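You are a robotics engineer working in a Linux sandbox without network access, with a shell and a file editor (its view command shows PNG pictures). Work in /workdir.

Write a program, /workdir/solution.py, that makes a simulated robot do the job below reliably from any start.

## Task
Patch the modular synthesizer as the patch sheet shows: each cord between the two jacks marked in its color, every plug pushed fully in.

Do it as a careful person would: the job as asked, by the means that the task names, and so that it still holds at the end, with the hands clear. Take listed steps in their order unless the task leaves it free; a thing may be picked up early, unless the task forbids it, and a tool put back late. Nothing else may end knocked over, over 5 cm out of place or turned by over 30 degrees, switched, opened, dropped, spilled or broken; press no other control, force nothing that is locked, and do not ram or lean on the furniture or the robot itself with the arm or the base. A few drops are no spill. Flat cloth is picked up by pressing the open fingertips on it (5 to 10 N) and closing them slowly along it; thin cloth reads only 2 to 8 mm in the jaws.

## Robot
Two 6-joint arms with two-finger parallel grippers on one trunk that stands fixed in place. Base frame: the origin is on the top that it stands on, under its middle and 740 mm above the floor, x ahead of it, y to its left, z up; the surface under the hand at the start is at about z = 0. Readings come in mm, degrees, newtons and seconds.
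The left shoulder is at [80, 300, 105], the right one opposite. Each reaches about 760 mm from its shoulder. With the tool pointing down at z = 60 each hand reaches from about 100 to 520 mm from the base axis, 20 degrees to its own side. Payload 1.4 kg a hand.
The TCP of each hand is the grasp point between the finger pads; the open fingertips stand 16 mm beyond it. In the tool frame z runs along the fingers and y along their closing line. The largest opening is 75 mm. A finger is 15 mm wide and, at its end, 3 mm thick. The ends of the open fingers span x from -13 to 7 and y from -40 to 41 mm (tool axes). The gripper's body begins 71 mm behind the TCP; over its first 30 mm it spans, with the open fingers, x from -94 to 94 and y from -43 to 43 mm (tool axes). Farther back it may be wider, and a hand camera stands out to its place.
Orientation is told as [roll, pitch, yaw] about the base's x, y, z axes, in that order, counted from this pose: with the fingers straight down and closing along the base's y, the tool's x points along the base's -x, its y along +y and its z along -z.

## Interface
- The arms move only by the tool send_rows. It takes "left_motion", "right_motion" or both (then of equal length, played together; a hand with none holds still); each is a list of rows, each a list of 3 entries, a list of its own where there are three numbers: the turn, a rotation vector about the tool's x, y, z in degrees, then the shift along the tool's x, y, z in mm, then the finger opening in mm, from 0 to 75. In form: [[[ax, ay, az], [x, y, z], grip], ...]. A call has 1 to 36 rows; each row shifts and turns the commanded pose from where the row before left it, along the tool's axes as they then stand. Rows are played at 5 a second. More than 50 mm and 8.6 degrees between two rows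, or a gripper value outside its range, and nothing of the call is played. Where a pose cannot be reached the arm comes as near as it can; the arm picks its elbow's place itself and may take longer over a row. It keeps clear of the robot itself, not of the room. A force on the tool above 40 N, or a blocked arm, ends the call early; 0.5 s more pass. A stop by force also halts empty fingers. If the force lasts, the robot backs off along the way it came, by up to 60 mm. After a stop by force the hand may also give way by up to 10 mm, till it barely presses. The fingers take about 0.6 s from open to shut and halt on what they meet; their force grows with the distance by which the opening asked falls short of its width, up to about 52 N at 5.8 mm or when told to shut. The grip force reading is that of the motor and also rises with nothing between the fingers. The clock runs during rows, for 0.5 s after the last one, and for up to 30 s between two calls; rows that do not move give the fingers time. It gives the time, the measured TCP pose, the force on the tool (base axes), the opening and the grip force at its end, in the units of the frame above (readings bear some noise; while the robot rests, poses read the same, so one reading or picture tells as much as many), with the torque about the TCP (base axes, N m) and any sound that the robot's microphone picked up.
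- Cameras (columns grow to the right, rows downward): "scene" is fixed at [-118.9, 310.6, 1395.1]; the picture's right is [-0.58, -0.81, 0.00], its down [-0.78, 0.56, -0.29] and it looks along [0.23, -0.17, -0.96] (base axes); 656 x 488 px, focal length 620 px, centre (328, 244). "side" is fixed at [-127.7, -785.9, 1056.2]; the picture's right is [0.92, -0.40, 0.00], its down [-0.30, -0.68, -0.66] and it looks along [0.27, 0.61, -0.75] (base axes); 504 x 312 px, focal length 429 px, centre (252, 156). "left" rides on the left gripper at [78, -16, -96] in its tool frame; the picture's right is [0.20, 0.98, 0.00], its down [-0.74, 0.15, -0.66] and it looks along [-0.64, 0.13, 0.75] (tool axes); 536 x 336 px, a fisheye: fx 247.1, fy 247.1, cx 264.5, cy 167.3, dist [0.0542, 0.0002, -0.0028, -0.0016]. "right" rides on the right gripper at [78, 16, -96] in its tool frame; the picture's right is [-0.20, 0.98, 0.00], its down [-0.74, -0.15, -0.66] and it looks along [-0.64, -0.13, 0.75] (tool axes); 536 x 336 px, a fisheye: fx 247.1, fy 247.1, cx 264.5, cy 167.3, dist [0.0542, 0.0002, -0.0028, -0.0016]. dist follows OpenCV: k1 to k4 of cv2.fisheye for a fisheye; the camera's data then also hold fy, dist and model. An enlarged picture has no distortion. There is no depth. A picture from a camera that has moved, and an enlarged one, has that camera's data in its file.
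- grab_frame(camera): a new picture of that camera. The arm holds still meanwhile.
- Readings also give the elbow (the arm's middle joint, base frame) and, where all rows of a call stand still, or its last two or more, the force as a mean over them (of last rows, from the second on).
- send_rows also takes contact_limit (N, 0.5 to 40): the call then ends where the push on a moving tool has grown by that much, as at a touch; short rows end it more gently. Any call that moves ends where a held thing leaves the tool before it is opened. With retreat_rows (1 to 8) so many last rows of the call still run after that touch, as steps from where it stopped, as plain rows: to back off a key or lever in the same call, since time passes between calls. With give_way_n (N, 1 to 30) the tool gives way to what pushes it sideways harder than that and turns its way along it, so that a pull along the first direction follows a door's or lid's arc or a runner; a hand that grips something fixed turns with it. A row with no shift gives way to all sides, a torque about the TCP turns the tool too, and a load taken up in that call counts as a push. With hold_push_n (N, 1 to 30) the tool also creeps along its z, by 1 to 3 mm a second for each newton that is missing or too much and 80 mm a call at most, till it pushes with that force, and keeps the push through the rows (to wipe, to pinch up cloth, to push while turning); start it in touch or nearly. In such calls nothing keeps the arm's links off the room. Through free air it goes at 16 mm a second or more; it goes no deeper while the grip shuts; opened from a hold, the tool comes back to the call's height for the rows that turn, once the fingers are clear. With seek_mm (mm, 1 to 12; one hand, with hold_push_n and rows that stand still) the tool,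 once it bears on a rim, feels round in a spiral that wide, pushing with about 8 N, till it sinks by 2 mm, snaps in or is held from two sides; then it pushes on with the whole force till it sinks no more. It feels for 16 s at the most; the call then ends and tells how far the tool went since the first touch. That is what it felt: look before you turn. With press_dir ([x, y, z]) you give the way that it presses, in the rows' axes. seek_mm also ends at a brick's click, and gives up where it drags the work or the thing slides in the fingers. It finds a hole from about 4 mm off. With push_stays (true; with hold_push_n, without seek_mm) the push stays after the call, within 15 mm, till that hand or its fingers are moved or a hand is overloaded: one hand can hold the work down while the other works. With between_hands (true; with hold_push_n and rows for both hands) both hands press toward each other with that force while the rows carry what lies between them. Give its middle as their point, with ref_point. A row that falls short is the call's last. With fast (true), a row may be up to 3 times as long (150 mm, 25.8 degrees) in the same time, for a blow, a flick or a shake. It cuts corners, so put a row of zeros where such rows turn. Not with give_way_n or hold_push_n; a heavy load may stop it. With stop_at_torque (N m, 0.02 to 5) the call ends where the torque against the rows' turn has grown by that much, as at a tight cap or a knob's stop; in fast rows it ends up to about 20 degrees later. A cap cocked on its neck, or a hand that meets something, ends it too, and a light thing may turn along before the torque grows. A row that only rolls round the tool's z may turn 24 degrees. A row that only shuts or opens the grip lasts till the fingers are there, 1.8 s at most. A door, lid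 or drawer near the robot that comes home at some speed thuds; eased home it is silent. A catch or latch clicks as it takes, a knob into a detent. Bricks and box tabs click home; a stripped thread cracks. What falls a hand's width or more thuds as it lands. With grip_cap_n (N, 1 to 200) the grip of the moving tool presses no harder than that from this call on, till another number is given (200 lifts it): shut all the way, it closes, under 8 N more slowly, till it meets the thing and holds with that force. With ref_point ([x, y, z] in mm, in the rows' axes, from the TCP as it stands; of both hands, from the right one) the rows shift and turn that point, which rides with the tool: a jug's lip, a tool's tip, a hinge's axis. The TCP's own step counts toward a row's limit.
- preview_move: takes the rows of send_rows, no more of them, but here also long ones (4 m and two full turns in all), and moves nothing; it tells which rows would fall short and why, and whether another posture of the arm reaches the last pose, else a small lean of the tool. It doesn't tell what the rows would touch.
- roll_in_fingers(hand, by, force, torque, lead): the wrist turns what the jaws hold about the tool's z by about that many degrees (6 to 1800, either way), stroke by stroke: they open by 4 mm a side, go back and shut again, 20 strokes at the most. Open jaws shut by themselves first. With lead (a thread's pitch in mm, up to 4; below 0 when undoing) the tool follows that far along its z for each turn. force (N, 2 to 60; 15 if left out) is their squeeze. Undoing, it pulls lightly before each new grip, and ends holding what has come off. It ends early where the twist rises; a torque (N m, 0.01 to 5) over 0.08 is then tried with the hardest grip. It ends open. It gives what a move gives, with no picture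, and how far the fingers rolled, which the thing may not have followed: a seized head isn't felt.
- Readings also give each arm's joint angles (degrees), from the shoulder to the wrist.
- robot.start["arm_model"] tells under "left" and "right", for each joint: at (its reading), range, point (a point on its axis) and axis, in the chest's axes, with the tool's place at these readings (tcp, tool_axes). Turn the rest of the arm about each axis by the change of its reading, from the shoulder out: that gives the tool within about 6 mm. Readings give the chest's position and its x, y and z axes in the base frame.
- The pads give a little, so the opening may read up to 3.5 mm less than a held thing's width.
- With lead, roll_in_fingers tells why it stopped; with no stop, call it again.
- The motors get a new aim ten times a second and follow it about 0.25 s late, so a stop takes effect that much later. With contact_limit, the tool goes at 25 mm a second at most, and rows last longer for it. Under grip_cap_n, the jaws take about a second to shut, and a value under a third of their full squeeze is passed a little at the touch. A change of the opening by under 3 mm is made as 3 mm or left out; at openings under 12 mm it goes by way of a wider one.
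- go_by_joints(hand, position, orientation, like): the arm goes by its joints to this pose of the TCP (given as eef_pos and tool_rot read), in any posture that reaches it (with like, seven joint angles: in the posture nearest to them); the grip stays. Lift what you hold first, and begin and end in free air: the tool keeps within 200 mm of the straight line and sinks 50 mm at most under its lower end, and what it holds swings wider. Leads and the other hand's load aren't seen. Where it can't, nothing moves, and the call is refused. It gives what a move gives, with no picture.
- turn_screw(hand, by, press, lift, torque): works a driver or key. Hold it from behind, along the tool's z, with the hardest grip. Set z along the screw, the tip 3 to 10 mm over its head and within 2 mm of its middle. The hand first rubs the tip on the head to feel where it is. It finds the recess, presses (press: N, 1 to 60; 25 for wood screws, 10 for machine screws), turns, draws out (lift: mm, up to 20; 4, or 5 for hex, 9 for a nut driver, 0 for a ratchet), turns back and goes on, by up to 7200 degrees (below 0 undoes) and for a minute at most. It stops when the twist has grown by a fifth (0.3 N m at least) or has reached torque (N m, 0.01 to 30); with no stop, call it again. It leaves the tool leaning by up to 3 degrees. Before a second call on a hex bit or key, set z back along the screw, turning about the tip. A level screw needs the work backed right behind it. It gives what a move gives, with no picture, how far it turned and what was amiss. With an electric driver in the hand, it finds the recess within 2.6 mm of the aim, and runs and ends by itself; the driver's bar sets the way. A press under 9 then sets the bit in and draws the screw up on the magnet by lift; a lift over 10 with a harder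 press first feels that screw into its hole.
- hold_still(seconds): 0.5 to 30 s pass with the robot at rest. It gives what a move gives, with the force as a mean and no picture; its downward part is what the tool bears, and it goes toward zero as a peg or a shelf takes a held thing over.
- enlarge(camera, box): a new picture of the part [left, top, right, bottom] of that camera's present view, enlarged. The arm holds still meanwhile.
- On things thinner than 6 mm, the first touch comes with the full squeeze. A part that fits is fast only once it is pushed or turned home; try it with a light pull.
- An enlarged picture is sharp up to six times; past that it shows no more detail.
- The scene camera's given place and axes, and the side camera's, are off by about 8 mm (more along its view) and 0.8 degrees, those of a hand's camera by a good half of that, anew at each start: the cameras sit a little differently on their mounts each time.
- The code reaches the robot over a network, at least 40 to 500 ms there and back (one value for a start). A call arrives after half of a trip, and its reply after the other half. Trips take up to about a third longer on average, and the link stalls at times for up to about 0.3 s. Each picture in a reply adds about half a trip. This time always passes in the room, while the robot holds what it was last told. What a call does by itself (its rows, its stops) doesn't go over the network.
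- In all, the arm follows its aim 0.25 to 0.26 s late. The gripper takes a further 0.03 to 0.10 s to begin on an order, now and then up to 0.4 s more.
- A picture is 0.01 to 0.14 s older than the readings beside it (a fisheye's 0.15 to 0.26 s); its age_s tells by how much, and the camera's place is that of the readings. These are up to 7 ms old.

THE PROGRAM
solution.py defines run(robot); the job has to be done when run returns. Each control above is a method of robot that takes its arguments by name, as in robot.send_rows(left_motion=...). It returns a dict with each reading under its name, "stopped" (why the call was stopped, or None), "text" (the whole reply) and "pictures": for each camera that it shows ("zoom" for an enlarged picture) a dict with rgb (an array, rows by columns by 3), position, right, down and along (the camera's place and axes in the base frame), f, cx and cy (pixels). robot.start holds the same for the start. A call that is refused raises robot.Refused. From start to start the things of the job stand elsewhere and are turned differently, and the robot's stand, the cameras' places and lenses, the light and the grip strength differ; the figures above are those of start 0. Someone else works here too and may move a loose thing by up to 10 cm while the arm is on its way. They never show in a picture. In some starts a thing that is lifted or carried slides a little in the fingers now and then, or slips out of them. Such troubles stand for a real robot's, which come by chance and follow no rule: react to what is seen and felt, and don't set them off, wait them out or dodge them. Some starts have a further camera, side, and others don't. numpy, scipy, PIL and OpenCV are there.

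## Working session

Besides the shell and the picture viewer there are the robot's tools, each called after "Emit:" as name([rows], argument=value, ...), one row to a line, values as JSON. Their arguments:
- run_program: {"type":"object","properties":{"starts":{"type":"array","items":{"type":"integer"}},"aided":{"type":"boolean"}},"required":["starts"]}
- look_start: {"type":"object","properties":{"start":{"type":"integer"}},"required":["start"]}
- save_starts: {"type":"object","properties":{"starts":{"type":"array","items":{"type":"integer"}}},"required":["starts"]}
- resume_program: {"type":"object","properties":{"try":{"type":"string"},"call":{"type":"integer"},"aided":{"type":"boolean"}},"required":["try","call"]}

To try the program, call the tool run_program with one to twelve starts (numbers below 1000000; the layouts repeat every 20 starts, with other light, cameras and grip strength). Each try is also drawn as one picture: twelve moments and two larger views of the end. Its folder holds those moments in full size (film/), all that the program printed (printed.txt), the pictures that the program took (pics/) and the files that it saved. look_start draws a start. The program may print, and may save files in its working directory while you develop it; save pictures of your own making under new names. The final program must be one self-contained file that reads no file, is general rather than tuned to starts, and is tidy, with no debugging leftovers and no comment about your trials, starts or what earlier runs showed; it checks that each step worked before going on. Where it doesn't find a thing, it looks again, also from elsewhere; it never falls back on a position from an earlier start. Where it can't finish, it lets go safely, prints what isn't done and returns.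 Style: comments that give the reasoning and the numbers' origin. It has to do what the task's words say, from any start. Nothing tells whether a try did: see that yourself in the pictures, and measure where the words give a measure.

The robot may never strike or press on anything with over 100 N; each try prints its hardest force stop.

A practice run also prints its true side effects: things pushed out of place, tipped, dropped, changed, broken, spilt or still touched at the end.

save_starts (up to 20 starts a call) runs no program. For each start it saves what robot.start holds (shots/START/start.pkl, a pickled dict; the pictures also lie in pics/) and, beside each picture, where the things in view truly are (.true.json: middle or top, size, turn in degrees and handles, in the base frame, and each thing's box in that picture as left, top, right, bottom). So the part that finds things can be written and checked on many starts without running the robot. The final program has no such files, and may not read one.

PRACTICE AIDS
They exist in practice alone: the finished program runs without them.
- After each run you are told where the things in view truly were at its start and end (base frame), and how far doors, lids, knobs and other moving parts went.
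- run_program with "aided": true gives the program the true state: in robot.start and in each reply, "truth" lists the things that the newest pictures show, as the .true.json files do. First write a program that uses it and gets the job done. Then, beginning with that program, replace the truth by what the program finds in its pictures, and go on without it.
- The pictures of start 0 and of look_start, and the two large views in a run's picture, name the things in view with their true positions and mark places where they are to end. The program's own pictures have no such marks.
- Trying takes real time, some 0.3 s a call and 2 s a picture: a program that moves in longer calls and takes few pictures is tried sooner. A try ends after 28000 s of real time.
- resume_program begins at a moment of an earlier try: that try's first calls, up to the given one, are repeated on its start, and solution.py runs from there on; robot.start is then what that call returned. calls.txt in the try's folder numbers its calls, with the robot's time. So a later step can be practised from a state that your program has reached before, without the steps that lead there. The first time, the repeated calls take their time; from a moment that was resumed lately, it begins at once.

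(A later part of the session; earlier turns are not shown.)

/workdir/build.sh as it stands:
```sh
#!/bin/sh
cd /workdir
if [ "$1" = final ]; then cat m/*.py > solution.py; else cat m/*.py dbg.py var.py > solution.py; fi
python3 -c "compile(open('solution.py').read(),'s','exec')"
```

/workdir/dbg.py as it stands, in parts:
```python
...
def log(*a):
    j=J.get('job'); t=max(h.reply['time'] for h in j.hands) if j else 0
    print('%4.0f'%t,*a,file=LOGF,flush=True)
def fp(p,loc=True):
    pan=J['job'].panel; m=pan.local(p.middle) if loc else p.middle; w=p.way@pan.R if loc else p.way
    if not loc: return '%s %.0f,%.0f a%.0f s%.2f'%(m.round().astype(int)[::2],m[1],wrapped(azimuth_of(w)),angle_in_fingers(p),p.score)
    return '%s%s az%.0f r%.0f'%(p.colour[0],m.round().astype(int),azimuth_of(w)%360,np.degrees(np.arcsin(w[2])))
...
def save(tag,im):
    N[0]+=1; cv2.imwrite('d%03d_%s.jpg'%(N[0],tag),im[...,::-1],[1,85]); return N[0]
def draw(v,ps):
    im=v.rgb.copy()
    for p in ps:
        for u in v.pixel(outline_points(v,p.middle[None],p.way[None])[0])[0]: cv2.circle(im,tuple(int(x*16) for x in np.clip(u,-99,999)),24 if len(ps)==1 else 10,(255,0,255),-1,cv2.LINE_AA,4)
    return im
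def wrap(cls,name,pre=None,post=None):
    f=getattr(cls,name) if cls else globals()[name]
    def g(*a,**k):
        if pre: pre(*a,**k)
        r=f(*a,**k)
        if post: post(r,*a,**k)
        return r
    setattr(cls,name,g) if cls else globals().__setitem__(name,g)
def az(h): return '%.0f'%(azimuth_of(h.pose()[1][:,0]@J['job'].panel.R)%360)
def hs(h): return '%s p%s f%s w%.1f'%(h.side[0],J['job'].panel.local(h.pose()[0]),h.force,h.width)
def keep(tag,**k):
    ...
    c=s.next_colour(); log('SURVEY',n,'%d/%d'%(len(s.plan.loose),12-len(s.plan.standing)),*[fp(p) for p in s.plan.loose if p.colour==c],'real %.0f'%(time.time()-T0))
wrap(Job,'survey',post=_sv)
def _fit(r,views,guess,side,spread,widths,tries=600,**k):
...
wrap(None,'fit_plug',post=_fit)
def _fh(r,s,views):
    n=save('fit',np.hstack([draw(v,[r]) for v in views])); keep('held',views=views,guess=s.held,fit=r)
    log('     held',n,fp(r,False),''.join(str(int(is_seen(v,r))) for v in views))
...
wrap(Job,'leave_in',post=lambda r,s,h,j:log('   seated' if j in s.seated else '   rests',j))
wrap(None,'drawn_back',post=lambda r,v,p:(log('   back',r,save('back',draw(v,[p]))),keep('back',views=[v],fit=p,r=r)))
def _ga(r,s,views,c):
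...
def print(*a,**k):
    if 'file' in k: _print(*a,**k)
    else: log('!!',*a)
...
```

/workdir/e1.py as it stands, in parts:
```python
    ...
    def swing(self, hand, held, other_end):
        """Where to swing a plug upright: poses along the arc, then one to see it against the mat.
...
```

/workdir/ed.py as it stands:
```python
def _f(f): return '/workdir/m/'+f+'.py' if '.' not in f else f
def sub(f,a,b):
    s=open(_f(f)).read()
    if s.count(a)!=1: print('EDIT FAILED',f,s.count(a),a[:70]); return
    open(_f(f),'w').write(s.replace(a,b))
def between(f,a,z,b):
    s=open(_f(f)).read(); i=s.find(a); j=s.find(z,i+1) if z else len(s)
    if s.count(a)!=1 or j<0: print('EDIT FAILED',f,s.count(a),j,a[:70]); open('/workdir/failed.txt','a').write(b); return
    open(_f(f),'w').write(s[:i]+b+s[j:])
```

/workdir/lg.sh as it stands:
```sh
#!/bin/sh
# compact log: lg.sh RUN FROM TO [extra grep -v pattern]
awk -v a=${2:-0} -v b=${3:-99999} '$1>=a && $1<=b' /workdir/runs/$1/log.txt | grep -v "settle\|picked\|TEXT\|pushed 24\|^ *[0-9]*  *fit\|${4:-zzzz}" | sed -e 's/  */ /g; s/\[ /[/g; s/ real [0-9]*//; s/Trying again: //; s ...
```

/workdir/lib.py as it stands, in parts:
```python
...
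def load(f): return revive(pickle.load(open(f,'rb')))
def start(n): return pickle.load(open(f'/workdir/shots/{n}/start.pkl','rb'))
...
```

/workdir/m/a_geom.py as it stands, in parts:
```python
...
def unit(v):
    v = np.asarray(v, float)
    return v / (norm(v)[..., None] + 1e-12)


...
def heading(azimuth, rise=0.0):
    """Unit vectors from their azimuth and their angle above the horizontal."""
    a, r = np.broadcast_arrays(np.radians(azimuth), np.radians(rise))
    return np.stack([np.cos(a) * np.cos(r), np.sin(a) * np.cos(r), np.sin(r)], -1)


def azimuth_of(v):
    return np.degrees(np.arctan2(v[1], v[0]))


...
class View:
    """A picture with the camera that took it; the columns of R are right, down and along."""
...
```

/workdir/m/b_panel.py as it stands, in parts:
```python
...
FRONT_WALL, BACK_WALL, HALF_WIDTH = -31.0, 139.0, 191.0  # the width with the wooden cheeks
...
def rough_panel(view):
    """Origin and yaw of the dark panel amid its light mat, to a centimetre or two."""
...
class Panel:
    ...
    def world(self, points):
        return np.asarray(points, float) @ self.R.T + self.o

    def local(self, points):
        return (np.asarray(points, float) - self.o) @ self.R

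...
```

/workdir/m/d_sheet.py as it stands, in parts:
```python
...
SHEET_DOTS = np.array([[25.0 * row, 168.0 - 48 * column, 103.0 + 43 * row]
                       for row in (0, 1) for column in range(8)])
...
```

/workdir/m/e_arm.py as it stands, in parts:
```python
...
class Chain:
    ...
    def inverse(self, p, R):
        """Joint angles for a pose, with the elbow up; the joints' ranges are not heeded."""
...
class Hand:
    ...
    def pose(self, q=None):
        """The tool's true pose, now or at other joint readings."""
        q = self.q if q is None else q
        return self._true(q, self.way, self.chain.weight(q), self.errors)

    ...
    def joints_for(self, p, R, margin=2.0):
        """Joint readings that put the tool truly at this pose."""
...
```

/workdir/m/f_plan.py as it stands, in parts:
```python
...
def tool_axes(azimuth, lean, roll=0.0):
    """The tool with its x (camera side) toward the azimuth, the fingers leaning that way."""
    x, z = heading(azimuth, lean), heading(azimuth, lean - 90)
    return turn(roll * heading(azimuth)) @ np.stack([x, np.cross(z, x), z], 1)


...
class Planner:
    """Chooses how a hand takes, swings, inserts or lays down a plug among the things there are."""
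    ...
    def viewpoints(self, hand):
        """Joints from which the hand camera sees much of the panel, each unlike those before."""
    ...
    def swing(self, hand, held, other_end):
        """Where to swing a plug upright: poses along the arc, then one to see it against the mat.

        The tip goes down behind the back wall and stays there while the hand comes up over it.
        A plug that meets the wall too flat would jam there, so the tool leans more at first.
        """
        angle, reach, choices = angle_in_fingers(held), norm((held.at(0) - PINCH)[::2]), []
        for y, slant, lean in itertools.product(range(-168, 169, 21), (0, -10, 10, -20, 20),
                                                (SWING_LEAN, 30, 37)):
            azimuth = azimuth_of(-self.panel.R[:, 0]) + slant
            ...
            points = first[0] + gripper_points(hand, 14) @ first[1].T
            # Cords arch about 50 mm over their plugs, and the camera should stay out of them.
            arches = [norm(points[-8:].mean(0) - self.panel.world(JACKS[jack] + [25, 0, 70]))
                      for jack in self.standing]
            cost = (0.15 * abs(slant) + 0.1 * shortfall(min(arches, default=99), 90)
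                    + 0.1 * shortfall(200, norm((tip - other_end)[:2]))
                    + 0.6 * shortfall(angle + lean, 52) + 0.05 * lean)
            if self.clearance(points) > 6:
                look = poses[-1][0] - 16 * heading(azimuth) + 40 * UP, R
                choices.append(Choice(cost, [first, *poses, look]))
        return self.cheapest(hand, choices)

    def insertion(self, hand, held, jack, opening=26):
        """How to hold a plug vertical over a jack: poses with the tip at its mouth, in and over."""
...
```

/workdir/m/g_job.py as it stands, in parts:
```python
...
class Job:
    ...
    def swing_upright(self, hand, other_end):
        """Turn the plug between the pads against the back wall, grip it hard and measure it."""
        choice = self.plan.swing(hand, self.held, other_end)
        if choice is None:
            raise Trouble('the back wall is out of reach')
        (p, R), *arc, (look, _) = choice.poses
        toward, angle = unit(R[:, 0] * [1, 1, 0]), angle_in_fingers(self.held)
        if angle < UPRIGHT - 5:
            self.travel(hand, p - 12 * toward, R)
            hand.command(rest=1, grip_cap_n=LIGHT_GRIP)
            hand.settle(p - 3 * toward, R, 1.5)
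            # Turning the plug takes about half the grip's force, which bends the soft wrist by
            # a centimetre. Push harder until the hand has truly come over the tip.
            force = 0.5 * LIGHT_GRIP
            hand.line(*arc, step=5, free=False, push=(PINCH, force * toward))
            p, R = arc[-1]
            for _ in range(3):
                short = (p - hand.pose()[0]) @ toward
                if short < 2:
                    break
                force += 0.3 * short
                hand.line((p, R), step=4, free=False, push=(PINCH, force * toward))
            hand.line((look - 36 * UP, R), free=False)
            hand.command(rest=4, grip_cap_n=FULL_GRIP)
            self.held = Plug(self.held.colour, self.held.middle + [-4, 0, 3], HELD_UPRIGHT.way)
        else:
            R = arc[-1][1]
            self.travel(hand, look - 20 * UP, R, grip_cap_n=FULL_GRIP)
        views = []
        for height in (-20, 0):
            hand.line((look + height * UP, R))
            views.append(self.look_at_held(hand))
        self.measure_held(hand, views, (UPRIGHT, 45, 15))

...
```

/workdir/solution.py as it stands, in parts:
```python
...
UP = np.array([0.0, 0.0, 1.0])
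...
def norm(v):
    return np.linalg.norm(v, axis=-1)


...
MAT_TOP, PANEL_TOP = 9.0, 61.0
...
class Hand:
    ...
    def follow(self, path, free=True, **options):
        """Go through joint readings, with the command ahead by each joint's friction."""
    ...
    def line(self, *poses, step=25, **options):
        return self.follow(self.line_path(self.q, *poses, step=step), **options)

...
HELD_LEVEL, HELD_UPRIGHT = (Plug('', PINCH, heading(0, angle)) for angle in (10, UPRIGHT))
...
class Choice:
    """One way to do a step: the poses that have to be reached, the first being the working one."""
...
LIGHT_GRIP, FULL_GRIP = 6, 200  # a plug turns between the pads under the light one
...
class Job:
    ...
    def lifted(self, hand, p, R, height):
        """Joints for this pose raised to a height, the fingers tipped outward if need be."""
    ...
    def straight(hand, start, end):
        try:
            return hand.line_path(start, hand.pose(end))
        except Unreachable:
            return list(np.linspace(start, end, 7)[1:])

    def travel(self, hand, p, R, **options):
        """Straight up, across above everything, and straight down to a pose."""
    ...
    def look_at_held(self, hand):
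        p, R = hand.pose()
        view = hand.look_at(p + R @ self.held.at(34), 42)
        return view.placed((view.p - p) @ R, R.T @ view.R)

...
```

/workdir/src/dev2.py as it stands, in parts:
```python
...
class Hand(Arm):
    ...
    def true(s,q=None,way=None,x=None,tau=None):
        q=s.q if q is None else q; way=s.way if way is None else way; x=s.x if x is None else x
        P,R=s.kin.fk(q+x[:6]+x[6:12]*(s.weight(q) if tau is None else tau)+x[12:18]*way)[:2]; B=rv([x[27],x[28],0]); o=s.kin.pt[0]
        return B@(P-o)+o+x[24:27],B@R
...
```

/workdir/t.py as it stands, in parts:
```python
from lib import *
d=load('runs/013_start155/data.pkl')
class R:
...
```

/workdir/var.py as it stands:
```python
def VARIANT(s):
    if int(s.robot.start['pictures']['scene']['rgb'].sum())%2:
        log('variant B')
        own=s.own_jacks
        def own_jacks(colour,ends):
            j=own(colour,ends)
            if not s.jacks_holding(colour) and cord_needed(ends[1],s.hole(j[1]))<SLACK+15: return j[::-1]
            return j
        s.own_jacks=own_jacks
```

```bash
cd /workdir; ls shots | tr '\n' ' '; echo; python3 - <<'E'
import json,glob
for n in range(20):
    fs=glob.glob(f'shots/{n}/**/*scene*.true.json',recursive=True)
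    if not fs: print(n,'none'); continue
    t=json.load(open(fs[0]))
    if n==0: print(str(t)[:1200])
    items=t if isinstance(t,list) else t.get('things',t)
    for it in items:
        if 'synth' in str(it.get('name','')).lower() or 'case' in str(it.get('name','')).lower():
            print(n,{k:v for k,v in it.items() if k not in('box','handles')})
E
```

```text
0 1 10 11 12 13 14 15 16 17 18 19 2 3 4 5 6 7 8 9 
{'time_s': 0.0, 'things': [{'name': 'red patch cord', 'centre': [389.0, -239.0, 12.0], 'corners': [[459.0, -263.0, 11.0], [456.0, -213.0, 11.0], [293.0, -225.0, 16.0], [296.0, -265.0, 16.0]], 'top_z': 16.0, 'box': [372, 102, 429, 159]}, {'name': 'red patch plug', 'centre': [259.0, -228.0, 16.0], 'size': [14.0, 14.0, 72.0], 'yaw': -86.0, 'tilt': 90, 'foot_top_z': [9.0, 23.0], 'box': [415, 158, 436, 180]}, {'name': 'red patch plug', 'centre': [262.0, -268.0, 16.0], 'size': [14.0, 14.0, 72.0], 'yaw': -86.0, 'tilt': 90, 'foot_top_z': [9.0, 23.0], 'box': [428, 149, 449, 171]}, {'name': 'yellow patch cord', 'centre': [348.0, 330.0, 12.0], 'corners': [[420.0, 313.0, 11.0], [417.0, 358.0, 11.0], [252.0, 343.0, 16.0], [255.0, 303.0, 16.0]], 'top_z': 16.0, 'box': [185, 240, 230, 284]}, {'name': 'yellow patch plug', 'centre': [218.0, 341.0, 16.0], 'size': [14.0, 14.0, 72.0], 'yaw': -86.0, 'tilt': 90, 'foot_top_z': [9.0, 23.0], 'box': [233, 306, 248, 328]}, {'name': 'yellow patch plug', 'centre': [221.0, 301.0, 16.0], 'size': [14.0, 14.0, 72.0], 'yaw': -86.0, 'tilt': 90, 'foot_top_z': [9.0, 23.0]}, {'name': 'blue patch cord', 'centre': [336.0, 490.0, 12.0], 'corners': [[406.0, 467.0, 11.0], [4
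```

```bash
cd /workdir; cat > t6.py <<'E'
from lib import *
import json
out={}
for n in range(20):
    t=json.load(open(glob.glob(f'shots/{n}/**/*scene*.true.json',recursive=True)[0]))['things']
    pl=[i for i in t if i['name']=='yellow patch plug']+[i for i in t if i['name']=='red patch plug']
    ys=[np.array(i['centre']) for i in t if i['name']=='yellow patch plug']; rs=[np.array(i['centre']) for i in t if i['name']=='red patch plug']
    st=start(n)
    v=View(st['pictures']['scene'])
    if len(ys)==2 and len(rs)==2:
        a,b=np.mean(ys,0),np.mean(rs,0); yy=unit(a-b); yaw=azimuth_of(yy)-90
        o=a-245*yy; xx=heading(yaw); o=o+4*xx
        print(n,o[:2].round(),'%.1f'%yaw,'side' in st['pictures'])
        out[n]=(o[:2],yaw)
    else: print(n,len(ys),len(rs),rough_panel(v))
pickle.dump(out,open('layouts.pkl','wb'))
E
python3 t6.py
```

```text
0 [241.  77.] 4.1 True
1 [252.  77.] 0.8 True
2 [207. 177.] -2.1 True
3 [260. 130.] 0.0 True
4 [254.  84.] -1.4 True
5 [239.  75.] 2.2 True
6 [241.  85.] -0.3 True
7 [249.  84.] 0.4 True
8 [262. 179.] -0.7 True
9 [249. 132.] -2.3 True
10 [245. 125.] -1.7 True
11 [260. 230.] 0.0 True
12 [251.  76.] -1.6 True
13 [239.  78.] 1.5 True
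14 [245.  83.] 1.1 True
15 [248. 228.] 0.2 True
16 [260. 180.] 0.0 True
17 [241.  78.] -1.8 True
18 [244. 182.] -0.5 True
19 [247. 132.] 1.2 True
```

```bash
cd /workdir; cat > t3.py <<'E'
from lib import *
d=load('runs/013_start155/data.pkl')
class R:
    class Refused(Exception): pass
    def go_by_joints(s,**k): raise s.Refused()
    def preview_move(s,**k): return dict(text='')
for yc,x0 in((230,250),(230,262),(240,275),(180,275),(180,200)):
    r=R(); r.start=start(0); job=Job(r); pan=d['pan']; pan.o=np.array([x0,yc,61.]); pan.R=np.eye(3); job.panel=pan
    pl=Planner(pan,job.hands,pan.world(SHEET_DOTS+[350,0,-61]))
    h=job.hands[1]
    qs=pl.viewpoints(h); print(x0,yc,h.side,len(qs),*[str(np.r_[pan.local(h.pose(q)[0])[:2],q[[0,3,4,5]]].round().astype(int).tolist()).replace(' ','') for q in qs[:6]])
    s=pl.swing(h,HELD_LEVEL,pan.world([10,-300,0]))
    if s: print('  ',pan.local(s.poses[3][0]),'az',azimuth_of(s.poses[0][1][:,0])%360,'lean',np.degrees(np.arcsin(s.poses[0][1][2,0])),[h.joints_for(*p).round() for p in s.poses[::2]])
    else:
        print('  noswing')
        for sl in (0,20,30):
            Rm=tool_axes(180+sl,-23); print('   ',sl,h.chain.inverse(pan.world([BACK_WALL+2,-168,30]),Rm),h.chain.inverse(pan.world([BACK_WALL+2,-168,70]),Rm),h.chain.inverse(pan.world([BACK_WALL+35,-168,20]),Rm))
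    print('   ins',[j for j in range(16) if pl.insertion(h,HELD_UPRIGHT,j)], 'left',[j for j in range(16) if pl.insertion(job.hands[0],HELD_UPRIGHT,j)])
print(h.chain.range)
E
python3 t3.py
```

```text
250 230 right 8 [0,-140,67,73,107,44] [0,-140,62,68,77,-30] [35,-105,62,71,87,-6] [0,-140,65,65,98,19] [0,-105,67,70,98,19] [0,-105,66,68,88,-5]
   [ 130.2 -171.9   36.8] az 200.0 lean -29.999999999999996 [array([ 49.,  38.,  63.,  51., 104.,  25.]), array([ 49.,  38.,  59.,  59., 102.,  27.]), array([ 49.,  46.,  36.,  77., 101.,  27.])]
   ins [5, 6, 7, 14, 15] left [0, 1, 2, 3, 4, 5, 6, 7, 8, 9, 10, 11, 12, 13, 14, 15]
262 230 right 6 [0,-140,65,74,107,44] [0,-140,61,69,77,-31] [0,-105,64,69,88,-5] [0,-140,64,65,98,18] [0,-105,66,71,98,19] [35,-140,60,68,98,17]
  noswing
    0 [ 48.7  47.6  44.9  71.9 107.1  46.3] [ 48.7  58.8  13.7  91.7 107.1  46.3] [ 45.8  57.7  28.5  77.3 106.3  43.5]
    20 [ 47.9  43.3  53.   63.2 100.5  25.9] [ 47.9  47.3  36.5  75.7 100.5  25.9] [45.1 51.3 41.1 66.6 99.5 23.3]
    30 [47.4 42.1 55.1 60.8 96.7 16.1] [47.4 45.5 39.9 72.6 96.7 16.1] [44.6 49.9 43.7 64.1 95.7 13.5]
   ins [5, 6, 7, 14, 15] left [0, 1, 2, 3, 4, 5, 6, 7, 8, 9, 10, 11, 12, 13, 14, 15]
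275 240 right 3 [0,-140,64,76,107,43] [0,-140,63,68,98,18] [35,-140,59,71,97,17]
  noswing
    0 [ 48.3  56.   29.3  78.9 107.   45.9] [ 48.3  59.7  13.1  89.7 106.9  45.6] [ 45.6  65.7  13.3  83.  106.2  43. ]
    20 [ 47.5  49.4  42.   67.9 100.4  25.6] [ 47.5  59.3  13.6  86.  100.4  25.6] [44.8 65.4 13.8 79.8 99.4 23.1]
    30 [47.1 47.9 44.9 65.1 96.6 15.8] [47.1 59.2 13.8 84.9 96.6 15.8] [44.4 59.4 25.8 72.5 95.6 13.3]
   ins [6, 7, 14, 15] left [0, 1, 2, 3, 4, 5, 6, 7, 8, 9, 10, 11, 12, 13, 14, 15]
275 180 right 10 [0,-105,63,72,107,43] [35,-105,54,71,76,-33] [0,-140,59,61,97,17] [35,-70,58,71,87,-7] [0,-105,60,63,87,-7] [0,-70,63,69,98,18]
   [ 129.5 -168.    36.8] az 180.0 lean -29.999999999999996 [array([ 43.,  36.,  67.,  54., 110.,  39.]), array([ 44.,  35.,  62.,  62., 107.,  41.]), array([ 43.,  41.,  44.,  77., 105.,  41.])]
   ins [4, 5, 6, 7, 13, 14, 15] left [0, 1, 2, 3, 4, 5, 6, 7, 8, 9, 10, 11, 12, 13, 14, 15]
200 180 right 10 [0,-35,74,71,99,21] [0,-140,65,62,78,-30] [35,-105,66,63,98,19] [0,-140,68,77,84,-29] [35,-140,62,77,94,18] [35,-105,68,71,107,45]
   [ 129.5 -168.    36.8] az 180.0 lean -29.999999999999996 [array([ 50.,  24.,  85.,  50., 113.,  46.]), array([ 51.,  23.,  81.,  58., 110.,  48.]), array([ 50.,  26.,  68.,  70., 108.,  48.])]
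   ins [4, 5, 6, 7, 12, 13, 14, 15] left [0, 1, 2, 3, 4, 5, 6, 7, 8, 9, 10, 11, 12, 13, 14, 15]
[[-148.  173.]
 [ -88.  118.]
 [  28.  175.]
 [ -88.   88.]
 [   2.  178.]
 [-118.  118.]]
```

```bash
cd /workdir; cat > e1.py <<'E'
from ed import *
sub('f_plan','''poses along the arc, then one to see it against the mat.''','''poses along the arc, then one clear of the wall.''')
sub('f_plan','''                look = poses[-1][0] - 16 * heading(azimuth) + 40 * UP, R
                choices.append(Choice(cost, [first, *poses, look]))''','''                clear = poses[-1][0] - 16 * heading(azimuth) + 4 * UP, R
                choices.append(Choice(cost, [first, *poses, clear]))''')
sub('g_job','''        (p, R), *arc, (look, _) = choice.poses''','''        (p, R), *arc, clear = choice.poses''')
sub('g_job','''            hand.line((look - 36 * UP, R), free=False)
''','''            hand.line(clear, free=False)
''')
sub('g_job','''            R = arc[-1][1]
            self.travel(hand, look - 20 * UP, R, grip_cap_n=FULL_GRIP)
        views = []
        for height in (-20, 0):
            hand.line((look + height * UP, R))
            views.append(self.look_at_held(hand))
''','''            self.travel(hand, *clear, grip_cap_n=FULL_GRIP)
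        views = []
        for height in clear[0][2] + [16, 36]:  # here the plain mat is behind the plug
            hand.follow(self.straight(hand, hand.q, self.lifted(hand, *clear, height)))
            views.append(self.look_at_held(hand))
''')
between('dbg.py','def _fh(','wrap(None,\'drawn_back\'','''_mh=Job.measure_held
def measure_held(s,h,views,angles):
    g=s.held
    try: _mh(s,h,views,angles)
    finally:
        r=s.held; n=save('fit',np.hstack([draw(v,[r]) for v in views])); keep('held',views=views,guess=g,fit=r)
        log('     held',n,fp(r,False),'w%.1f'%h.width)
Job.measure_held=measure_held
wrap(Job,'pick',pre=lambda s,h,p,b=False:log(' pick',h.side[0],'back' if b else ''),post=lambda r,s,h,p,b=False:log(' picked',hs(h)))
wrap(Job,'pull_out',pre=lambda s,h,j:log(' take',h.side[0],j),post=lambda r,s,h,j:log('   took',fp(s.held,False),'az',az(h),'w%.1f'%h.width))
def _ln(r,h,*poses,**k):
    if k.get('push') and abs(k['push'][1][2])<1e-6:
        p,R=poses[-1]; t=unit(k['push'][1]); log('  arc f%.1f short%.1f dz%.1f y%.0f w%.1f'%(norm(k['push'][1]),(p-h.pose()[0])@t,(h.pose()[0]-p)[2],J['job'].panel.local(p)[1],h.width))
wrap(Hand,'line',post=_ln)
wrap(Job,'enter',pre=lambda s,h,j:log(' enter',j),post=lambda r,s,h,j:log('   in az',az(h)))
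_push=Job.push
def push(h,tip,*f):
    r=_push(h,tip,*f); p,R=h.pose(); log('   pushed',f[-1],'%.1f'%(PANEL_TOP-(p+R@tip)[2]),'snap' if r else '',h.force.round()); return r
Job.push=staticmethod(push)
wrap(Job,'lay_down',pre=lambda s,h,p:log(' lay',h.side,fp(p)))
wrap(Job,'push_home',post=lambda r,s,h,j:log('   SEATED',j))
''')
sub('dbg.py',"wrap(Job,'survey',post=_sv)","wrap(Job,'survey',post=_sv)")
open('var.py','w').write('''def VARIANT(s):
    global LIGHT_GRIP
    LIGHT_GRIP=(3,4,6)[int(s.robot.start['pictures']['scene']['rgb'].sum())%3]; log('grip',LIGHT_GRIP)
''')
E
python3 e1.py; python3 t3.py | grep -v ins; sed -i 's/pushed 24/pushed 22/' lg.sh; ./build.sh; python3 -m pyflakes solution.py 2>/dev/null | head
```

```text
250 230 right 8 [0,-140,67,73,107,44] [0,-140,62,68,77,-30] [35,-105,62,71,87,-6] [0,-140,65,65,98,19] [0,-105,67,70,98,19] [0,-105,66,68,88,-5]
   [ 129.5 -168.    36.8] az 180.0 lean -37.0 [array([ 52.,  36.,  68.,  50., 118.,  46.]), array([ 51.,  40.,  56.,  65., 111.,  48.]), array([ 49.,  46.,  44.,  74., 107.,  47.])]
262 230 right 6 [0,-140,65,74,107,44] [0,-140,61,69,77,-31] [0,-105,64,69,88,-5] [0,-140,64,65,98,18] [0,-105,66,71,98,19] [35,-140,60,68,98,17]
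   [ 129.5 -168.    36.8] az 180.0 lean -37.0 [array([ 51.,  38.,  65.,  51., 118.,  44.]), array([ 50.,  42.,  52.,  66., 111.,  47.]), array([ 48.,  49.,  38.,  76., 107.,  46.])]
275 240 right 3 [0,-140,64,76,107,43] [0,-140,63,68,98,18] [35,-140,59,71,97,17]
   [ 130.2 -171.9   36.8] az 200.0 lean -37.0 [array([ 49.,  37.,  67.,  41., 107.,  24.]), array([ 48.,  42.,  53.,  59., 103.,  26.]), array([ 47.,  52.,  32.,  73., 100.,  25.])]
275 180 right 10 [0,-105,63,72,107,43] [35,-105,54,71,76,-33] [0,-140,59,61,97,17] [35,-70,58,71,87,-7] [0,-105,60,63,87,-7] [0,-70,63,69,98,18]
   [ 129.5 -168.    36.8] az 180.0 lean -29.999999999999996 [array([ 43.,  36.,  67.,  54., 110.,  39.]), array([ 44.,  35.,  62.,  62., 107.,  41.]), array([ 43.,  38.,  57.,  66., 105.,  41.])]
200 180 right 10 [0,-35,74,71,99,21] [0,-140,65,62,78,-30] [35,-105,66,63,98,19] [0,-140,68,77,84,-29] [35,-140,62,77,94,18] [35,-105,68,71,107,45]
   [ 129.5 -168.    36.8] az 180.0 lean -29.999999999999996 [array([ 50.,  24.,  85.,  50., 113.,  46.]), array([ 51.,  23.,  81.,  58., 110.,  48.]), array([ 50.,  25.,  77.,  61., 108.,  48.])]
[[-148.  173.]
 [ -88.  118.]
 [  28.  175.]
 [ -88.   88.]
 [   2.  178.]
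 [-118.  118.]]
```

Emit:
run_program(starts=[0,11,22,3,88,155,45,66], aided=true)

```text
start 0: the simulator could not run this start; take another

start 11: the program ran to its end; ended at 2659 s after 1484 calls; force stops 1, the hardest at 40 N; side effects: none; picture: runs/020_start11/film.png
truly, at the start (base frame, mm): red patch cord middle [384.0, -95.0, 12.0]; red patch plug middle [256.0, -75.0, 16.0], turned -90.0 degrees; red patch plug middle [256.0, -115.0, 16.0], turned -90.0 degrees; yellow patch cord middle [384.0, 475.0, 12.0]; yellow patch plug middle [256.0, 495.0, 16.0], turned -90.0 degrees; yellow patch plug middle [256.0, 455.0, 16.0], turned -90.0 degrees; blue patch cord middle [384.0, 635.0, 12.0]; blue patch plug middle [256.0, 655.0, 16.0], turned -90.0 degrees; blue patch plug middle [256.0, 615.0, 16.0], turned -90.0 degrees; green patch cord middle [384.0, 555.0, 12.0]; green patch plug middle [256.0, 575.0, 16.0], turned -90.0 degrees; green patch plug middle [256.0, 535.0, 16.0], turned -90.0 degrees; orange patch cord middle [384.0, -175.0, 12.0]; orange patch plug middle [256.0, -155.0, 16.0], turned -90.0 degrees; orange patch plug middle [256.0, -195.0, 16.0], turned -90.0 degrees; purple patch cord middle [384.0, -15.0, 12.0]
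truly, at the end (base frame, mm): red patch cord middle [354.0, 334.0, 98.0]; red patch plug middle [266.0, 364.0, 67.0], turned -126.0 degrees; red patch plug middle [322.0, 283.0, 67.0], turned 32.0 degrees; yellow patch cord middle [363.0, 273.0, 97.0]; yellow patch plug middle [271.0, 321.0, 67.0], turned -127.0 degrees; yellow patch plug middle [334.0, 196.0, 67.0], turned -68.0 degrees; blue patch cord middle [334.0, 188.0, 97.0]; blue patch plug middle [277.0, 277.0, 67.0], turned 167.0 degrees; blue patch plug middle [345.0, 108.0, 67.0], turned -72.0 degrees; green patch cord middle [326.0, 63.0, 79.0]; green patch plug middle [327.0, -7.0, 40.0], turned -13.0 degrees; green patch plug middle [288.0, 190.0, 67.0], turned -53.0 degrees; orange patch cord middle [318.0, 35.0, 74.0]; orange patch plug middle [289.0, 10.0, 30.0], turned -36.0 degrees; orange patch plug middle [294.0, 146.0, 68.0], turned -43.0 degrees; purple patch cord middle [354.0, 199.0, 87.0]

start 22: the program ran to its end; ended at 2948 s after 1621 calls; force stops 1, the hardest at 40 N; side effects: none; picture: runs/020_start22/film.png
truly, at the start (base frame, mm): red patch cord middle [319.0, -152.0, 12.0]; red patch plug middle [192.0, -127.0, 16.0], turned -92.0 degrees; red patch plug middle [190.0, -167.0, 16.0], turned -92.0 degrees; yellow patch cord middle [339.0, 418.0, 12.0]; yellow patch plug middle [212.0, 442.0, 16.0], turned -92.0 degrees; yellow patch plug middle [211.0, 402.0, 16.0], turned -92.0 degrees; blue patch cord middle [345.0, 578.0, 12.0]; blue patch plug middle [218.0, 602.0, 16.0], turned -92.0 degrees; blue patch plug middle [216.0, 562.0, 16.0], turned -92.0 degrees; green patch cord middle [342.0, 498.0, 12.0]; green patch plug middle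 [215.0, 522.0, 16.0], turned -92.0 degrees; green patch plug middle [213.0, 482.0, 16.0], turned -92.0 degrees; orange patch cord middle [316.0, -232.0, 12.0]; orange patch plug middle [189.0, -207.0, 16.0], turned -92.0 degrees; orange patch plug middle [188.0, -247.0, 16.0], turned -92.0 degrees; purple patch cord middle [322.0, -72.0, 12.0]
truly, at the end (base frame, mm): red patch cord middle [315.0, 226.0, 76.0]; red patch plug middle [358.0, 238.0, 25.0], turned 135.0 degrees; red patch plug middle [402.0, 149.0, 24.0], turned 50.0 degrees; yellow patch cord middle [287.0, 213.0, 97.0]; yellow patch plug middle [211.0, 287.0, 67.0], turned 161.0 degrees; yellow patch plug middle [252.0, 153.0, 67.0], turned -127.0 degrees; blue patch cord middle [229.0, 143.0, 102.0]; blue patch plug middle [210.0, 243.0, 67.0], turned 114.0 degrees; blue patch plug middle [249.0, 65.0, 67.0], turned -47.0 degrees; green patch cord middle [242.0, 66.0, 90.0]; green patch plug middle [206.0, 155.0, 67.0], turned -163.0 degrees; green patch plug middle [248.0, 21.0, 67.0], turned -133.0 degrees; orange patch cord middle [247.0, 161.0, 100.0]; orange patch plug middle [254.0, 197.0, 67.0], turned -53.0 degrees; orange patch plug middle [205.0, 111.0, 67.0], turned -115.0 degrees; purple patch cord middle [268.0, 139.0, 94.0]

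start 3: the program ran to its end; ended at 2353 s after 1201 calls; force stops 1, the hardest at 139 N; side effects: none; picture: runs/020_start3/film.png
truly, at the start (base frame, mm): red patch cord middle [384.0, -195.0, 12.0]; red patch plug middle [256.0, -175.0, 16.0], turned -90.0 degrees; red patch plug middle [256.0, -215.0, 16.0], turned -90.0 degrees; yellow patch cord middle [384.0, 375.0, 12.0]; yellow patch plug middle [256.0, 395.0, 16.0], turned -90.0 degrees; yellow patch plug middle [256.0, 355.0, 16.0], turned -90.0 degrees; blue patch cord middle [384.0, 535.0, 12.0]; blue patch plug middle [256.0, 555.0, 16.0], turned -90.0 degrees; blue patch plug middle [256.0, 515.0, 16.0], turned -90.0 degrees; green patch cord middle [384.0, 455.0, 12.0]; green patch plug middle [256.0, 475.0, 16.0], turned -90.0 degrees; green patch plug middle [256.0, 435.0, 16.0], turned -90.0 degrees; orange patch cord middle [384.0, -275.0, 12.0]; orange patch plug middle [256.0, -255.0, 16.0], turned -90.0 degrees; orange patch plug middle [256.0, -295.0, 16.0], turned -90.0 degrees; purple patch cord middle [384.0, -115.0, 12.0]
truly, at the end (base frame, mm): red patch cord middle [342.0, 261.0, 98.0]; red patch plug middle [261.0, 284.0, 67.0], turned -42.0 degrees; red patch plug middle [307.0, 196.0, 67.0], turned -19.0 degrees; yellow patch cord middle [347.0, 182.0, 94.0]; yellow patch plug middle [261.0, 240.0, 67.0], turned -115.0 degrees; yellow patch plug middle [307.0, 108.0, 67.0], turned -76.0 degrees; blue patch cord middle [313.0, 225.0, 109.0]; blue patch plug middle [261.0, 196.0, 67.0], turned -66.0 degrees; blue patch plug middle [306.0, 284.0, 88.0], turned -143.0 degrees; green patch cord middle [428.0, 174.0, 106.0]; green patch plug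 middle [469.0, 84.0, 19.0], turned 161.0 degrees; green patch plug middle [307.0, 240.0, 80.0], turned -103.0 degrees; orange patch cord middle [384.0, -275.0, 12.0]; orange patch plug middle [256.0, -255.0, 16.0], turned -91.0 degrees; orange patch plug middle [256.0, -295.0, 16.0], turned -91.0 degrees; purple patch cord middle [374.0, 139.0, 126.0]

start 88: the simulator could not run this start; take another

start 155: the program ran to its end; ended at 2919 s after 1603 calls; force stops 1, the hardest at 40 N; side effects: none; picture: runs/020_start155/film.png
truly, at the start (base frame, mm): red patch cord middle [373.0, -97.0, 12.0]; red patch plug middle [245.0, -77.0, 16.0], turned -90.0 degrees; red patch plug middle [245.0, -117.0, 16.0], turned -90.0 degrees; yellow patch cord middle [371.0, 473.0, 12.0]; yellow patch plug middle [243.0, 493.0, 16.0], turned -90.0 degrees; yellow patch plug middle [243.0, 453.0, 16.0], turned -90.0 degrees; blue patch cord middle [370.0, 633.0, 12.0]; blue patch plug middle [242.0, 653.0, 16.0], turned -90.0 degrees; blue patch plug middle [242.0, 613.0, 16.0], turned -90.0 degrees; green patch cord middle [371.0, 553.0, 12.0]; green patch plug middle [242.0, 573.0, 16.0], turned -90.0 degrees; green patch plug middle [243.0, 533.0, 16.0], turned -90.0 degrees; orange patch cord middle [373.0, -177.0, 12.0]; orange patch plug middle [245.0, -157.0, 16.0], turned -90.0 degrees; orange patch plug middle [245.0, -197.0, 16.0], turned -90.0 degrees; purple patch cord middle [373.0, -17.0, 12.0]
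truly, at the end (base frame, mm): red patch cord middle [323.0, 212.0, 100.0]; red patch plug middle [333.0, 142.0, 68.0], turned -72.0 degrees; red patch plug middle [294.0, 293.0, 67.0], turned 13.0 degrees; yellow patch cord middle [387.0, 227.0, 47.0]; yellow patch plug middle [397.0, 395.0, 16.0], turned -180.0 degrees; yellow patch plug middle [294.0, 205.0, 67.0], turned -80.0 degrees; blue patch cord middle [290.0, 185.0, 105.0]; blue patch plug middle [248.0, 293.0, 67.0], turned 161.0 degrees; blue patch plug middle [295.0, 118.0, 67.0], turned -103.0 degrees; green patch cord middle [314.0, 149.0, 106.0]; green patch plug middle [248.0, 205.0, 67.0], turned -157.0 degrees; green patch plug middle [295.0, 73.0, 67.0], turned -104.0 degrees; orange patch cord middle [305.0, 226.0, 89.0]; orange patch plug middle [294.0, 250.0, 67.0], turned -41.0 degrees; orange patch plug middle [248.0, 161.0, 67.0], turned -49.0 degrees; purple patch cord middle [301.0, 217.0, 109.0]

start 45: the simulator could not run this start; take another

start 66: the program ran to its end; ended at 2576 s after 1439 calls; force stops 3, the hardest at 40 N; side effects: none; picture: runs/020_start66/film.png
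truly, at the start (base frame, mm): red patch cord middle [363.0, -241.0, 12.0]; red patch plug middle [235.0, -220.0, 16.0], turned -90.0 degrees; red patch plug middle [235.0, -260.0, 16.0], turned -90.0 degrees; yellow patch cord middle [366.0, 329.0, 12.0]; yellow patch plug middle [238.0, 350.0, 16.0], turned -90.0 degrees; yellow patch plug middle [238.0, 310.0, 16.0], turned -90.0 degrees; blue patch cord middle [367.0, 489.0, 12.0]; blue patch plug middle [239.0, 510.0, 16.0], turned -90.0 degrees; blue patch plug middle [239.0, 470.0, 16.0], turned -90.0 degrees; green patch cord middle [366.0, 410.0, 12.0]; green patch plug middle [238.0, 430.0, 16.0], turned -90.0 degrees; green patch plug middle [238.0, 390.0, 16.0], turned -90.0 degrees; orange patch cord middle [363.0, -321.0, 12.0]; orange patch plug middle [235.0, -300.0, 16.0], turned -90.0 degrees; orange patch plug middle [235.0, -340.0, 16.0], turned -90.0 degrees; purple patch cord middle [364.0, -161.0, 12.0]
truly, at the end (base frame, mm): red patch cord middle [372.0, 60.0, 62.0]; red patch plug middle [288.0, 19.0, 88.0], turned -11.0 degrees; red patch plug middle [423.0, -82.0, 16.0], turned 9.0 degrees; yellow patch cord middle [337.0, -18.0, 87.0]; yellow patch plug middle [309.0, -25.0, 79.0], turned 62.0 degrees; yellow patch plug middle [287.0, 63.0, 67.0], turned -79.0 degrees; blue patch cord middle [311.0, 63.0, 107.0]; blue patch plug middle [242.0, 151.0, 67.0], turned -162.0 degrees; blue patch plug middle [287.0, -25.0, 68.0], turned -87.0 degrees; green patch cord middle [300.0, -10.0, 87.0]; green patch plug middle [241.0, 63.0, 67.0], turned 158.0 degrees; green patch plug middle [287.0, -69.0, 67.0], turned -132.0 degrees; orange patch cord middle [322.0, 59.0, 110.0]; orange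 patch plug middle [288.0, 106.0, 67.0], turned -64.0 degrees; orange patch plug middle [241.0, 19.0, 67.0], turned -59.0 degrees; purple patch cord middle [308.0, 45.0, 90.0]
```

```bash
cd /workdir; sh lg.sh 020_start11 | cut -c1-620
```

```text
 | grip 6 | cal [6, 5] [260.2 236.2 61 ]
115 SURVEY 1 12/12 y[10 224 -45] az169 r-20 y[9 265 -45] az181 r-1 | pick l | held 4 [-4 12] -0,0 a30 s0.28 w13.3 | arc f3.0 short-3.7 dz-0.1 y105 w13.3 | held 5 [-7 14] -0,-1 a70 s0.21 w12.4 | enter 12 | back 0.25 6 | pushed 14 19.2 | back 10.75 7 | in az 180 | pushed 27 29.1 | pushed 33 39.6 snap | back 0.0 8 | SEATED 12
224 SURVEY 9 11/11 y[44 241 -45] az146 r-26 | pick l | held 12 [-3 7] -0,-0 a31 s0.33 w13.3 | arc f3.0 short-3.5 dz1.9 y-168 w13.3 | held 13 [-8 11] -0,1 a75 s0.22 w12.6 | enter 1 | back 0.5 14 | pushed 14 21.3 | back 11.25 15 | in az 140 | pushed 27 30.1 | !! in row 3 (left hand): the force on the tool passed its limit at 40 N | scene 16
366 SURVEY 17 10/10 | take l 1 | back -0.25 18 | heard pop l p[-4 115.4 61.1] f[-0.8 -1.1 -2 ] w12.8 | arc f0.0 short0.0 dz-2.5 y115 w12.8 | took [-5 6] 1,1 a67 s0.00 az 131 w12.8 | enter 1 | back -1.5 19 | pushed 14 18.4 | back 11.75 20 | in az 131 | pushed 27 30.7 | pushed 33 37.9 snap | back -0.5 21 | SEATED 1
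455 SURVEY 22 10/10 p[8 -226 -45] az182 r-2 p[9 -266 -45] az182 r-5 | pick l | held 25 [-4 11] 0,-0 a18 s0.27 w13.3 | arc f3.0 short-6.4 dz-1.3 y-168 w13.3 | held 26 [-8 15] 0,0 a79 s0.22 w12.4 | enter 3 | back -0.5 27 | pushed 14 19.3 | back 11.0 28 | in az 200 | pushed 27 29.1 | pushed 33 37.7 snap | back -0.75 29 | SEATED 3
604 SURVEY 30 9/9 p[52 -231 -45] az236 r-25 | pick l | held 33 [-6 9] 0,-0 a23 s0.24 w13.3 | arc f3.0 short-2.5 dz1.4 y-105 w13.3 | held 34 [-11 10] 0,-2 a68 s0.18 w12.2 | enter 6 | back -1.25 35 | pushed 14 17.1 | back 11.0 36 | in az 180 | pushed 27 35.4 snap | back -0.75 37 | SEATED 6
719 SURVEY 38 8/8 g[9 305 -45] az179 r-0 g[9 344 -45] az177 r-5 | pick l | held 41 [-6 11] 0,-0 a30 s0.22 w13.5 | arc f3.0 short-16.9 dz-7.8 y172 w13.3 | held 42 [-11 13] 1,0 a11 s0.22 w12.6 | arc f3.0 short-20.4 dz-8.4 y172 w13.3 | held 43 [-17 16] 1,1 a3 s0.16 w12.4 | arc f3.0 short-17.0 dz-5.2 y171 w13.3 | held 44 [-21 19] 1,0 a67 s0.00 w12.6 | !! the green plug is not in the fingers as it should be. | scene 45 | lay left g[10 260 -45] az180 r0
858 SURVEY 46 8/8 g[8 260 -45] az176 r-5 g[40 228 -45] az229 r-1 | pick l | held 49 [-3 9] -0,-0 a30 s0.24 w13.3 | arc f3.0 short0.0 dz1.2 y172 w13.3 | held 50 [-6 12] -0,0 a66 s0.23 w12.4 | enter 4 | back -1.25 51 | pushed 14 18.8 | back 11.25 52 | in az 200 | pushed 27 32.7 | pushed 33 38.9 snap | back -0.75 53 | SEATED 4
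978 SURVEY 54 7/7 g[90 216 -45] az170 r-9 | pick l | held 57 [-5 14] -0,0 a13 s0.31 w13.5 | held 58 [-4 16] -0,0 a11 s0.30 w13.3 | !! in row 10 (left hand): the held thing left the tool | scene 59
1050 SURVEY 60 7/7 g[189 -59 -45] az174 r-4 | pick l | held 63 [-10 12] -0,0 a12 s0.25 w13.3 | held 64 [0 16] 0,-0 a10 s0.22 w13.3 | !! in row 11 (left hand): the held thing left the tool | scene 65
1130 SURVEY 66 7/7 g[243 -148 -45] az95 r-2 | pick l | !! the green plug cannot be taken where it lies. | scene 68
1166 SURVEY 69 7/7 r[9 -345 -45] az183 r-9 r[9 -306 -45] az182 r-7 | pick l | held 72 [-4 13] 0,0 a30 s0.27 w13.5 | arc f3.0 short-13.6 dz-4.8 y-168 w13.3 | held 73 [-7 17] 1,-1 a-2 s0.30 w12.4 | arc f3.0 short-4.1 dz-1.6 y-168 w13.3 | held 74 [-10 18] 0,-0 a70 s0.23 w12.4 | enter 13 | back 1.75 75 | pushed 14 7.7 | pushed 14 7.7 | pushed 14 23.8 | back 10.25 76 | in az 180
1307 SURVEY 77 6/6 r[170 -215 -45] az249 r-12 | pick l | held 80 [-2 11] -0,-0 a30 s0.31 w13.3 | arc f3.0 short0.2 dz0.2 y-168 w13.3 | held 81 [-11 20] -0,-0 a61 s0.26 w12.4 | enter 10 | back -0.5 82 | pushed 14 21.9 | back 11.0 83 | in az 219 | pushed 27 34.2 snap | back -0.75 84 | SEATED 10
1473 SURVEY 85 5/5 | take l 13 | back 11.75 86 | arc f0.0 short0.0 dz-2.1 y-64 w12.6 | took [-2 6] -2,-0 a66 s0.00 az 180 w12.6 | enter 0 | back 1.75 87 | pushed 14 19.8 | back 12.25 88 | in az 150 | pushed 27 26.7 | pushed 33 37.6 snap | back -0.25 89 | SEATED 0
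1555 SURVEY 90 5/5 b[8 425 -45] az177 r-1 b[9 385 -45] az180 r-6 | pick l | held 93 [-5 13] 0,-0 a29 s0.28 w13.5 | arc f3.0 short-13.5 dz-3.1 y168 w13.5 | held 94 [-6 14] 1,0 a-1 s0.28 w12.8 | arc f3.0 short-7.0 dz-0.1 y168 w13.3 | held 95 [-10 17] 0,0 a75 s0.20 w12.2 | enter 8 | back -0.5 96 | pushed 14 19.4 | back 11.0 97 | in az 160
1673 SURVEY 98 4/4 b[64 312 -45] az128 r-2 | pick l | held 101 [-4 13] -0,-0 a30 s0.26 w13.3 | arc f3.0 short-4.0 dz1.7 y84 w13.3 | held 102 [-8 15] 0,-2 a69 s0.20 w12.4 | enter 2 | back -0.5 103 | pushed 14 17.7 | back 11.5 104 | in az 110 | pushed 27 28.8 | pushed 33 35.0 | back -0.25 105 | SEATED 2
1784 SURVEY 106 3/3 | take l 8 | back 11.75 107 | arc f0.0 short0.0 dz-4.6 y156 w12.6 | took [-3 6] -0,0 a66 s0.00 az 160 w12.6 | enter 14 | back 0.25 108 | pushed 14 20.0 | back 11.25 109 | in az 180 | pushed 27 32.7 | pushed 33 41.3 snap | back -1.25 110 | SEATED 14
1866 SURVEY 111 3/3 o[10 -386 -45] az185 r-10 o[9 -426 -45] az184 r-4 | pick r | held 114 [-4 12] -1,0 a32 s0.17 w13.5 | arc f3.0 short-6.2 dz5.8 y-172 w13.3 | held 115 [-8 15] -1,-1 a74 s0.21 w12.4 | enter 7 | back 1.5 116 | pushed 14 20.7 | back 9.75 117 | in az 210
1956 SURVEY 118 2/2 o[104 -292 -45] az248 r-6 | pick l | held 121 [-1 9] 0,-1 a9 s0.24 w13.3 | arc f3.0 short-3.0 dz5.0 y-172 w13.3 | held 122 [-5 14] -0,-1 a66 s0.22 w12.4 | enter 5 | back 0.25 123 | pushed 14 19.0 | back 11.5 124 | in az 180 | pushed 27 33.3 | pushed 33 39.6 snap | back -0.5 125 | SEATED 5
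2074 SURVEY 126 1/1 | take l 7 | back 10.75 127 | arc f0.0 short0.0 dz-0.8 y-153 w12.6 | took [-3 5] -1,-0 a66 s0.00 az 180 w12.6 | enter 11 | back -0.5 128 | pushed 14 16.6 | back 22.75 129 | in az 200 | pushed 27 18.7 | pushed 33 29.2 snap | back 5.75 130 | !! the plug is not home in back jack 4. | scene 131
2164 SURVEY 132 1/1 | take l 11 | back -0.25 133 | heard pop l p[50.4 7.2 60 ] f[1.8 -2.1 -1.5] w13.9 | arc f0.0 short0.0 dz-3.5 y21 w13.9 | took [-4 5] -1,-1 a66 s0.00 az 202 w13.9 | enter 11 | back -1.0 134 | missed: the plug did not enter back jack 4 | held 135 [-3 11] -1,-2 a57 s0.30 w13.9 | enter 11 | no bearings | back 0.5 136 | missed: the plug did not enter back jack 4 | arc f3.0 short-19.6 dz-16.2 y-168 w16.9 | held 137 [5 16] 1,-0 a13 s0.19 w12.4 | arc f3.0 short-16.4 dz-6.6 y-170 w13.1 | held 138 [0 9] 1,-1 a47 s0.19 w12.4 | arc f3.0 short-14.4 dz-5.0 y-168 w13.1 | held 139 [1 10] 1,-1 a30 s0.21 w12.4 
2465 SURVEY 141 1/2 | search 142 o[116 -263 -45] az294 r-18 | pick r | !! the orange plug is not where it was seen. | scene 144
2519 SURVEY 145 2/2 o[32 -84 7] az355 r18 | pick l back | !! the orange plug cannot be taken where it lies. | scene 147
2550 SURVEY 148 1/2 g[231 -147 -45] az133 r-6 | pick l | held 151 [-2 16] -0,1 a-12 s0.21 w13.3 | held 152 [1 16] -0,0 a-11 s0.21 w13.3 | arc f3.0 short-20.3 dz-3.2 y-168 w13.3 | held 153 [-3 19] -0,0 a67 s0.00 w12.6 | !! the green plug is not in the fingers as it should be. | scene 154 | lay left g[10 -260 -45] az180 r0
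2654 SURVEY 155 2/2 | END seated 10 previews 102
```

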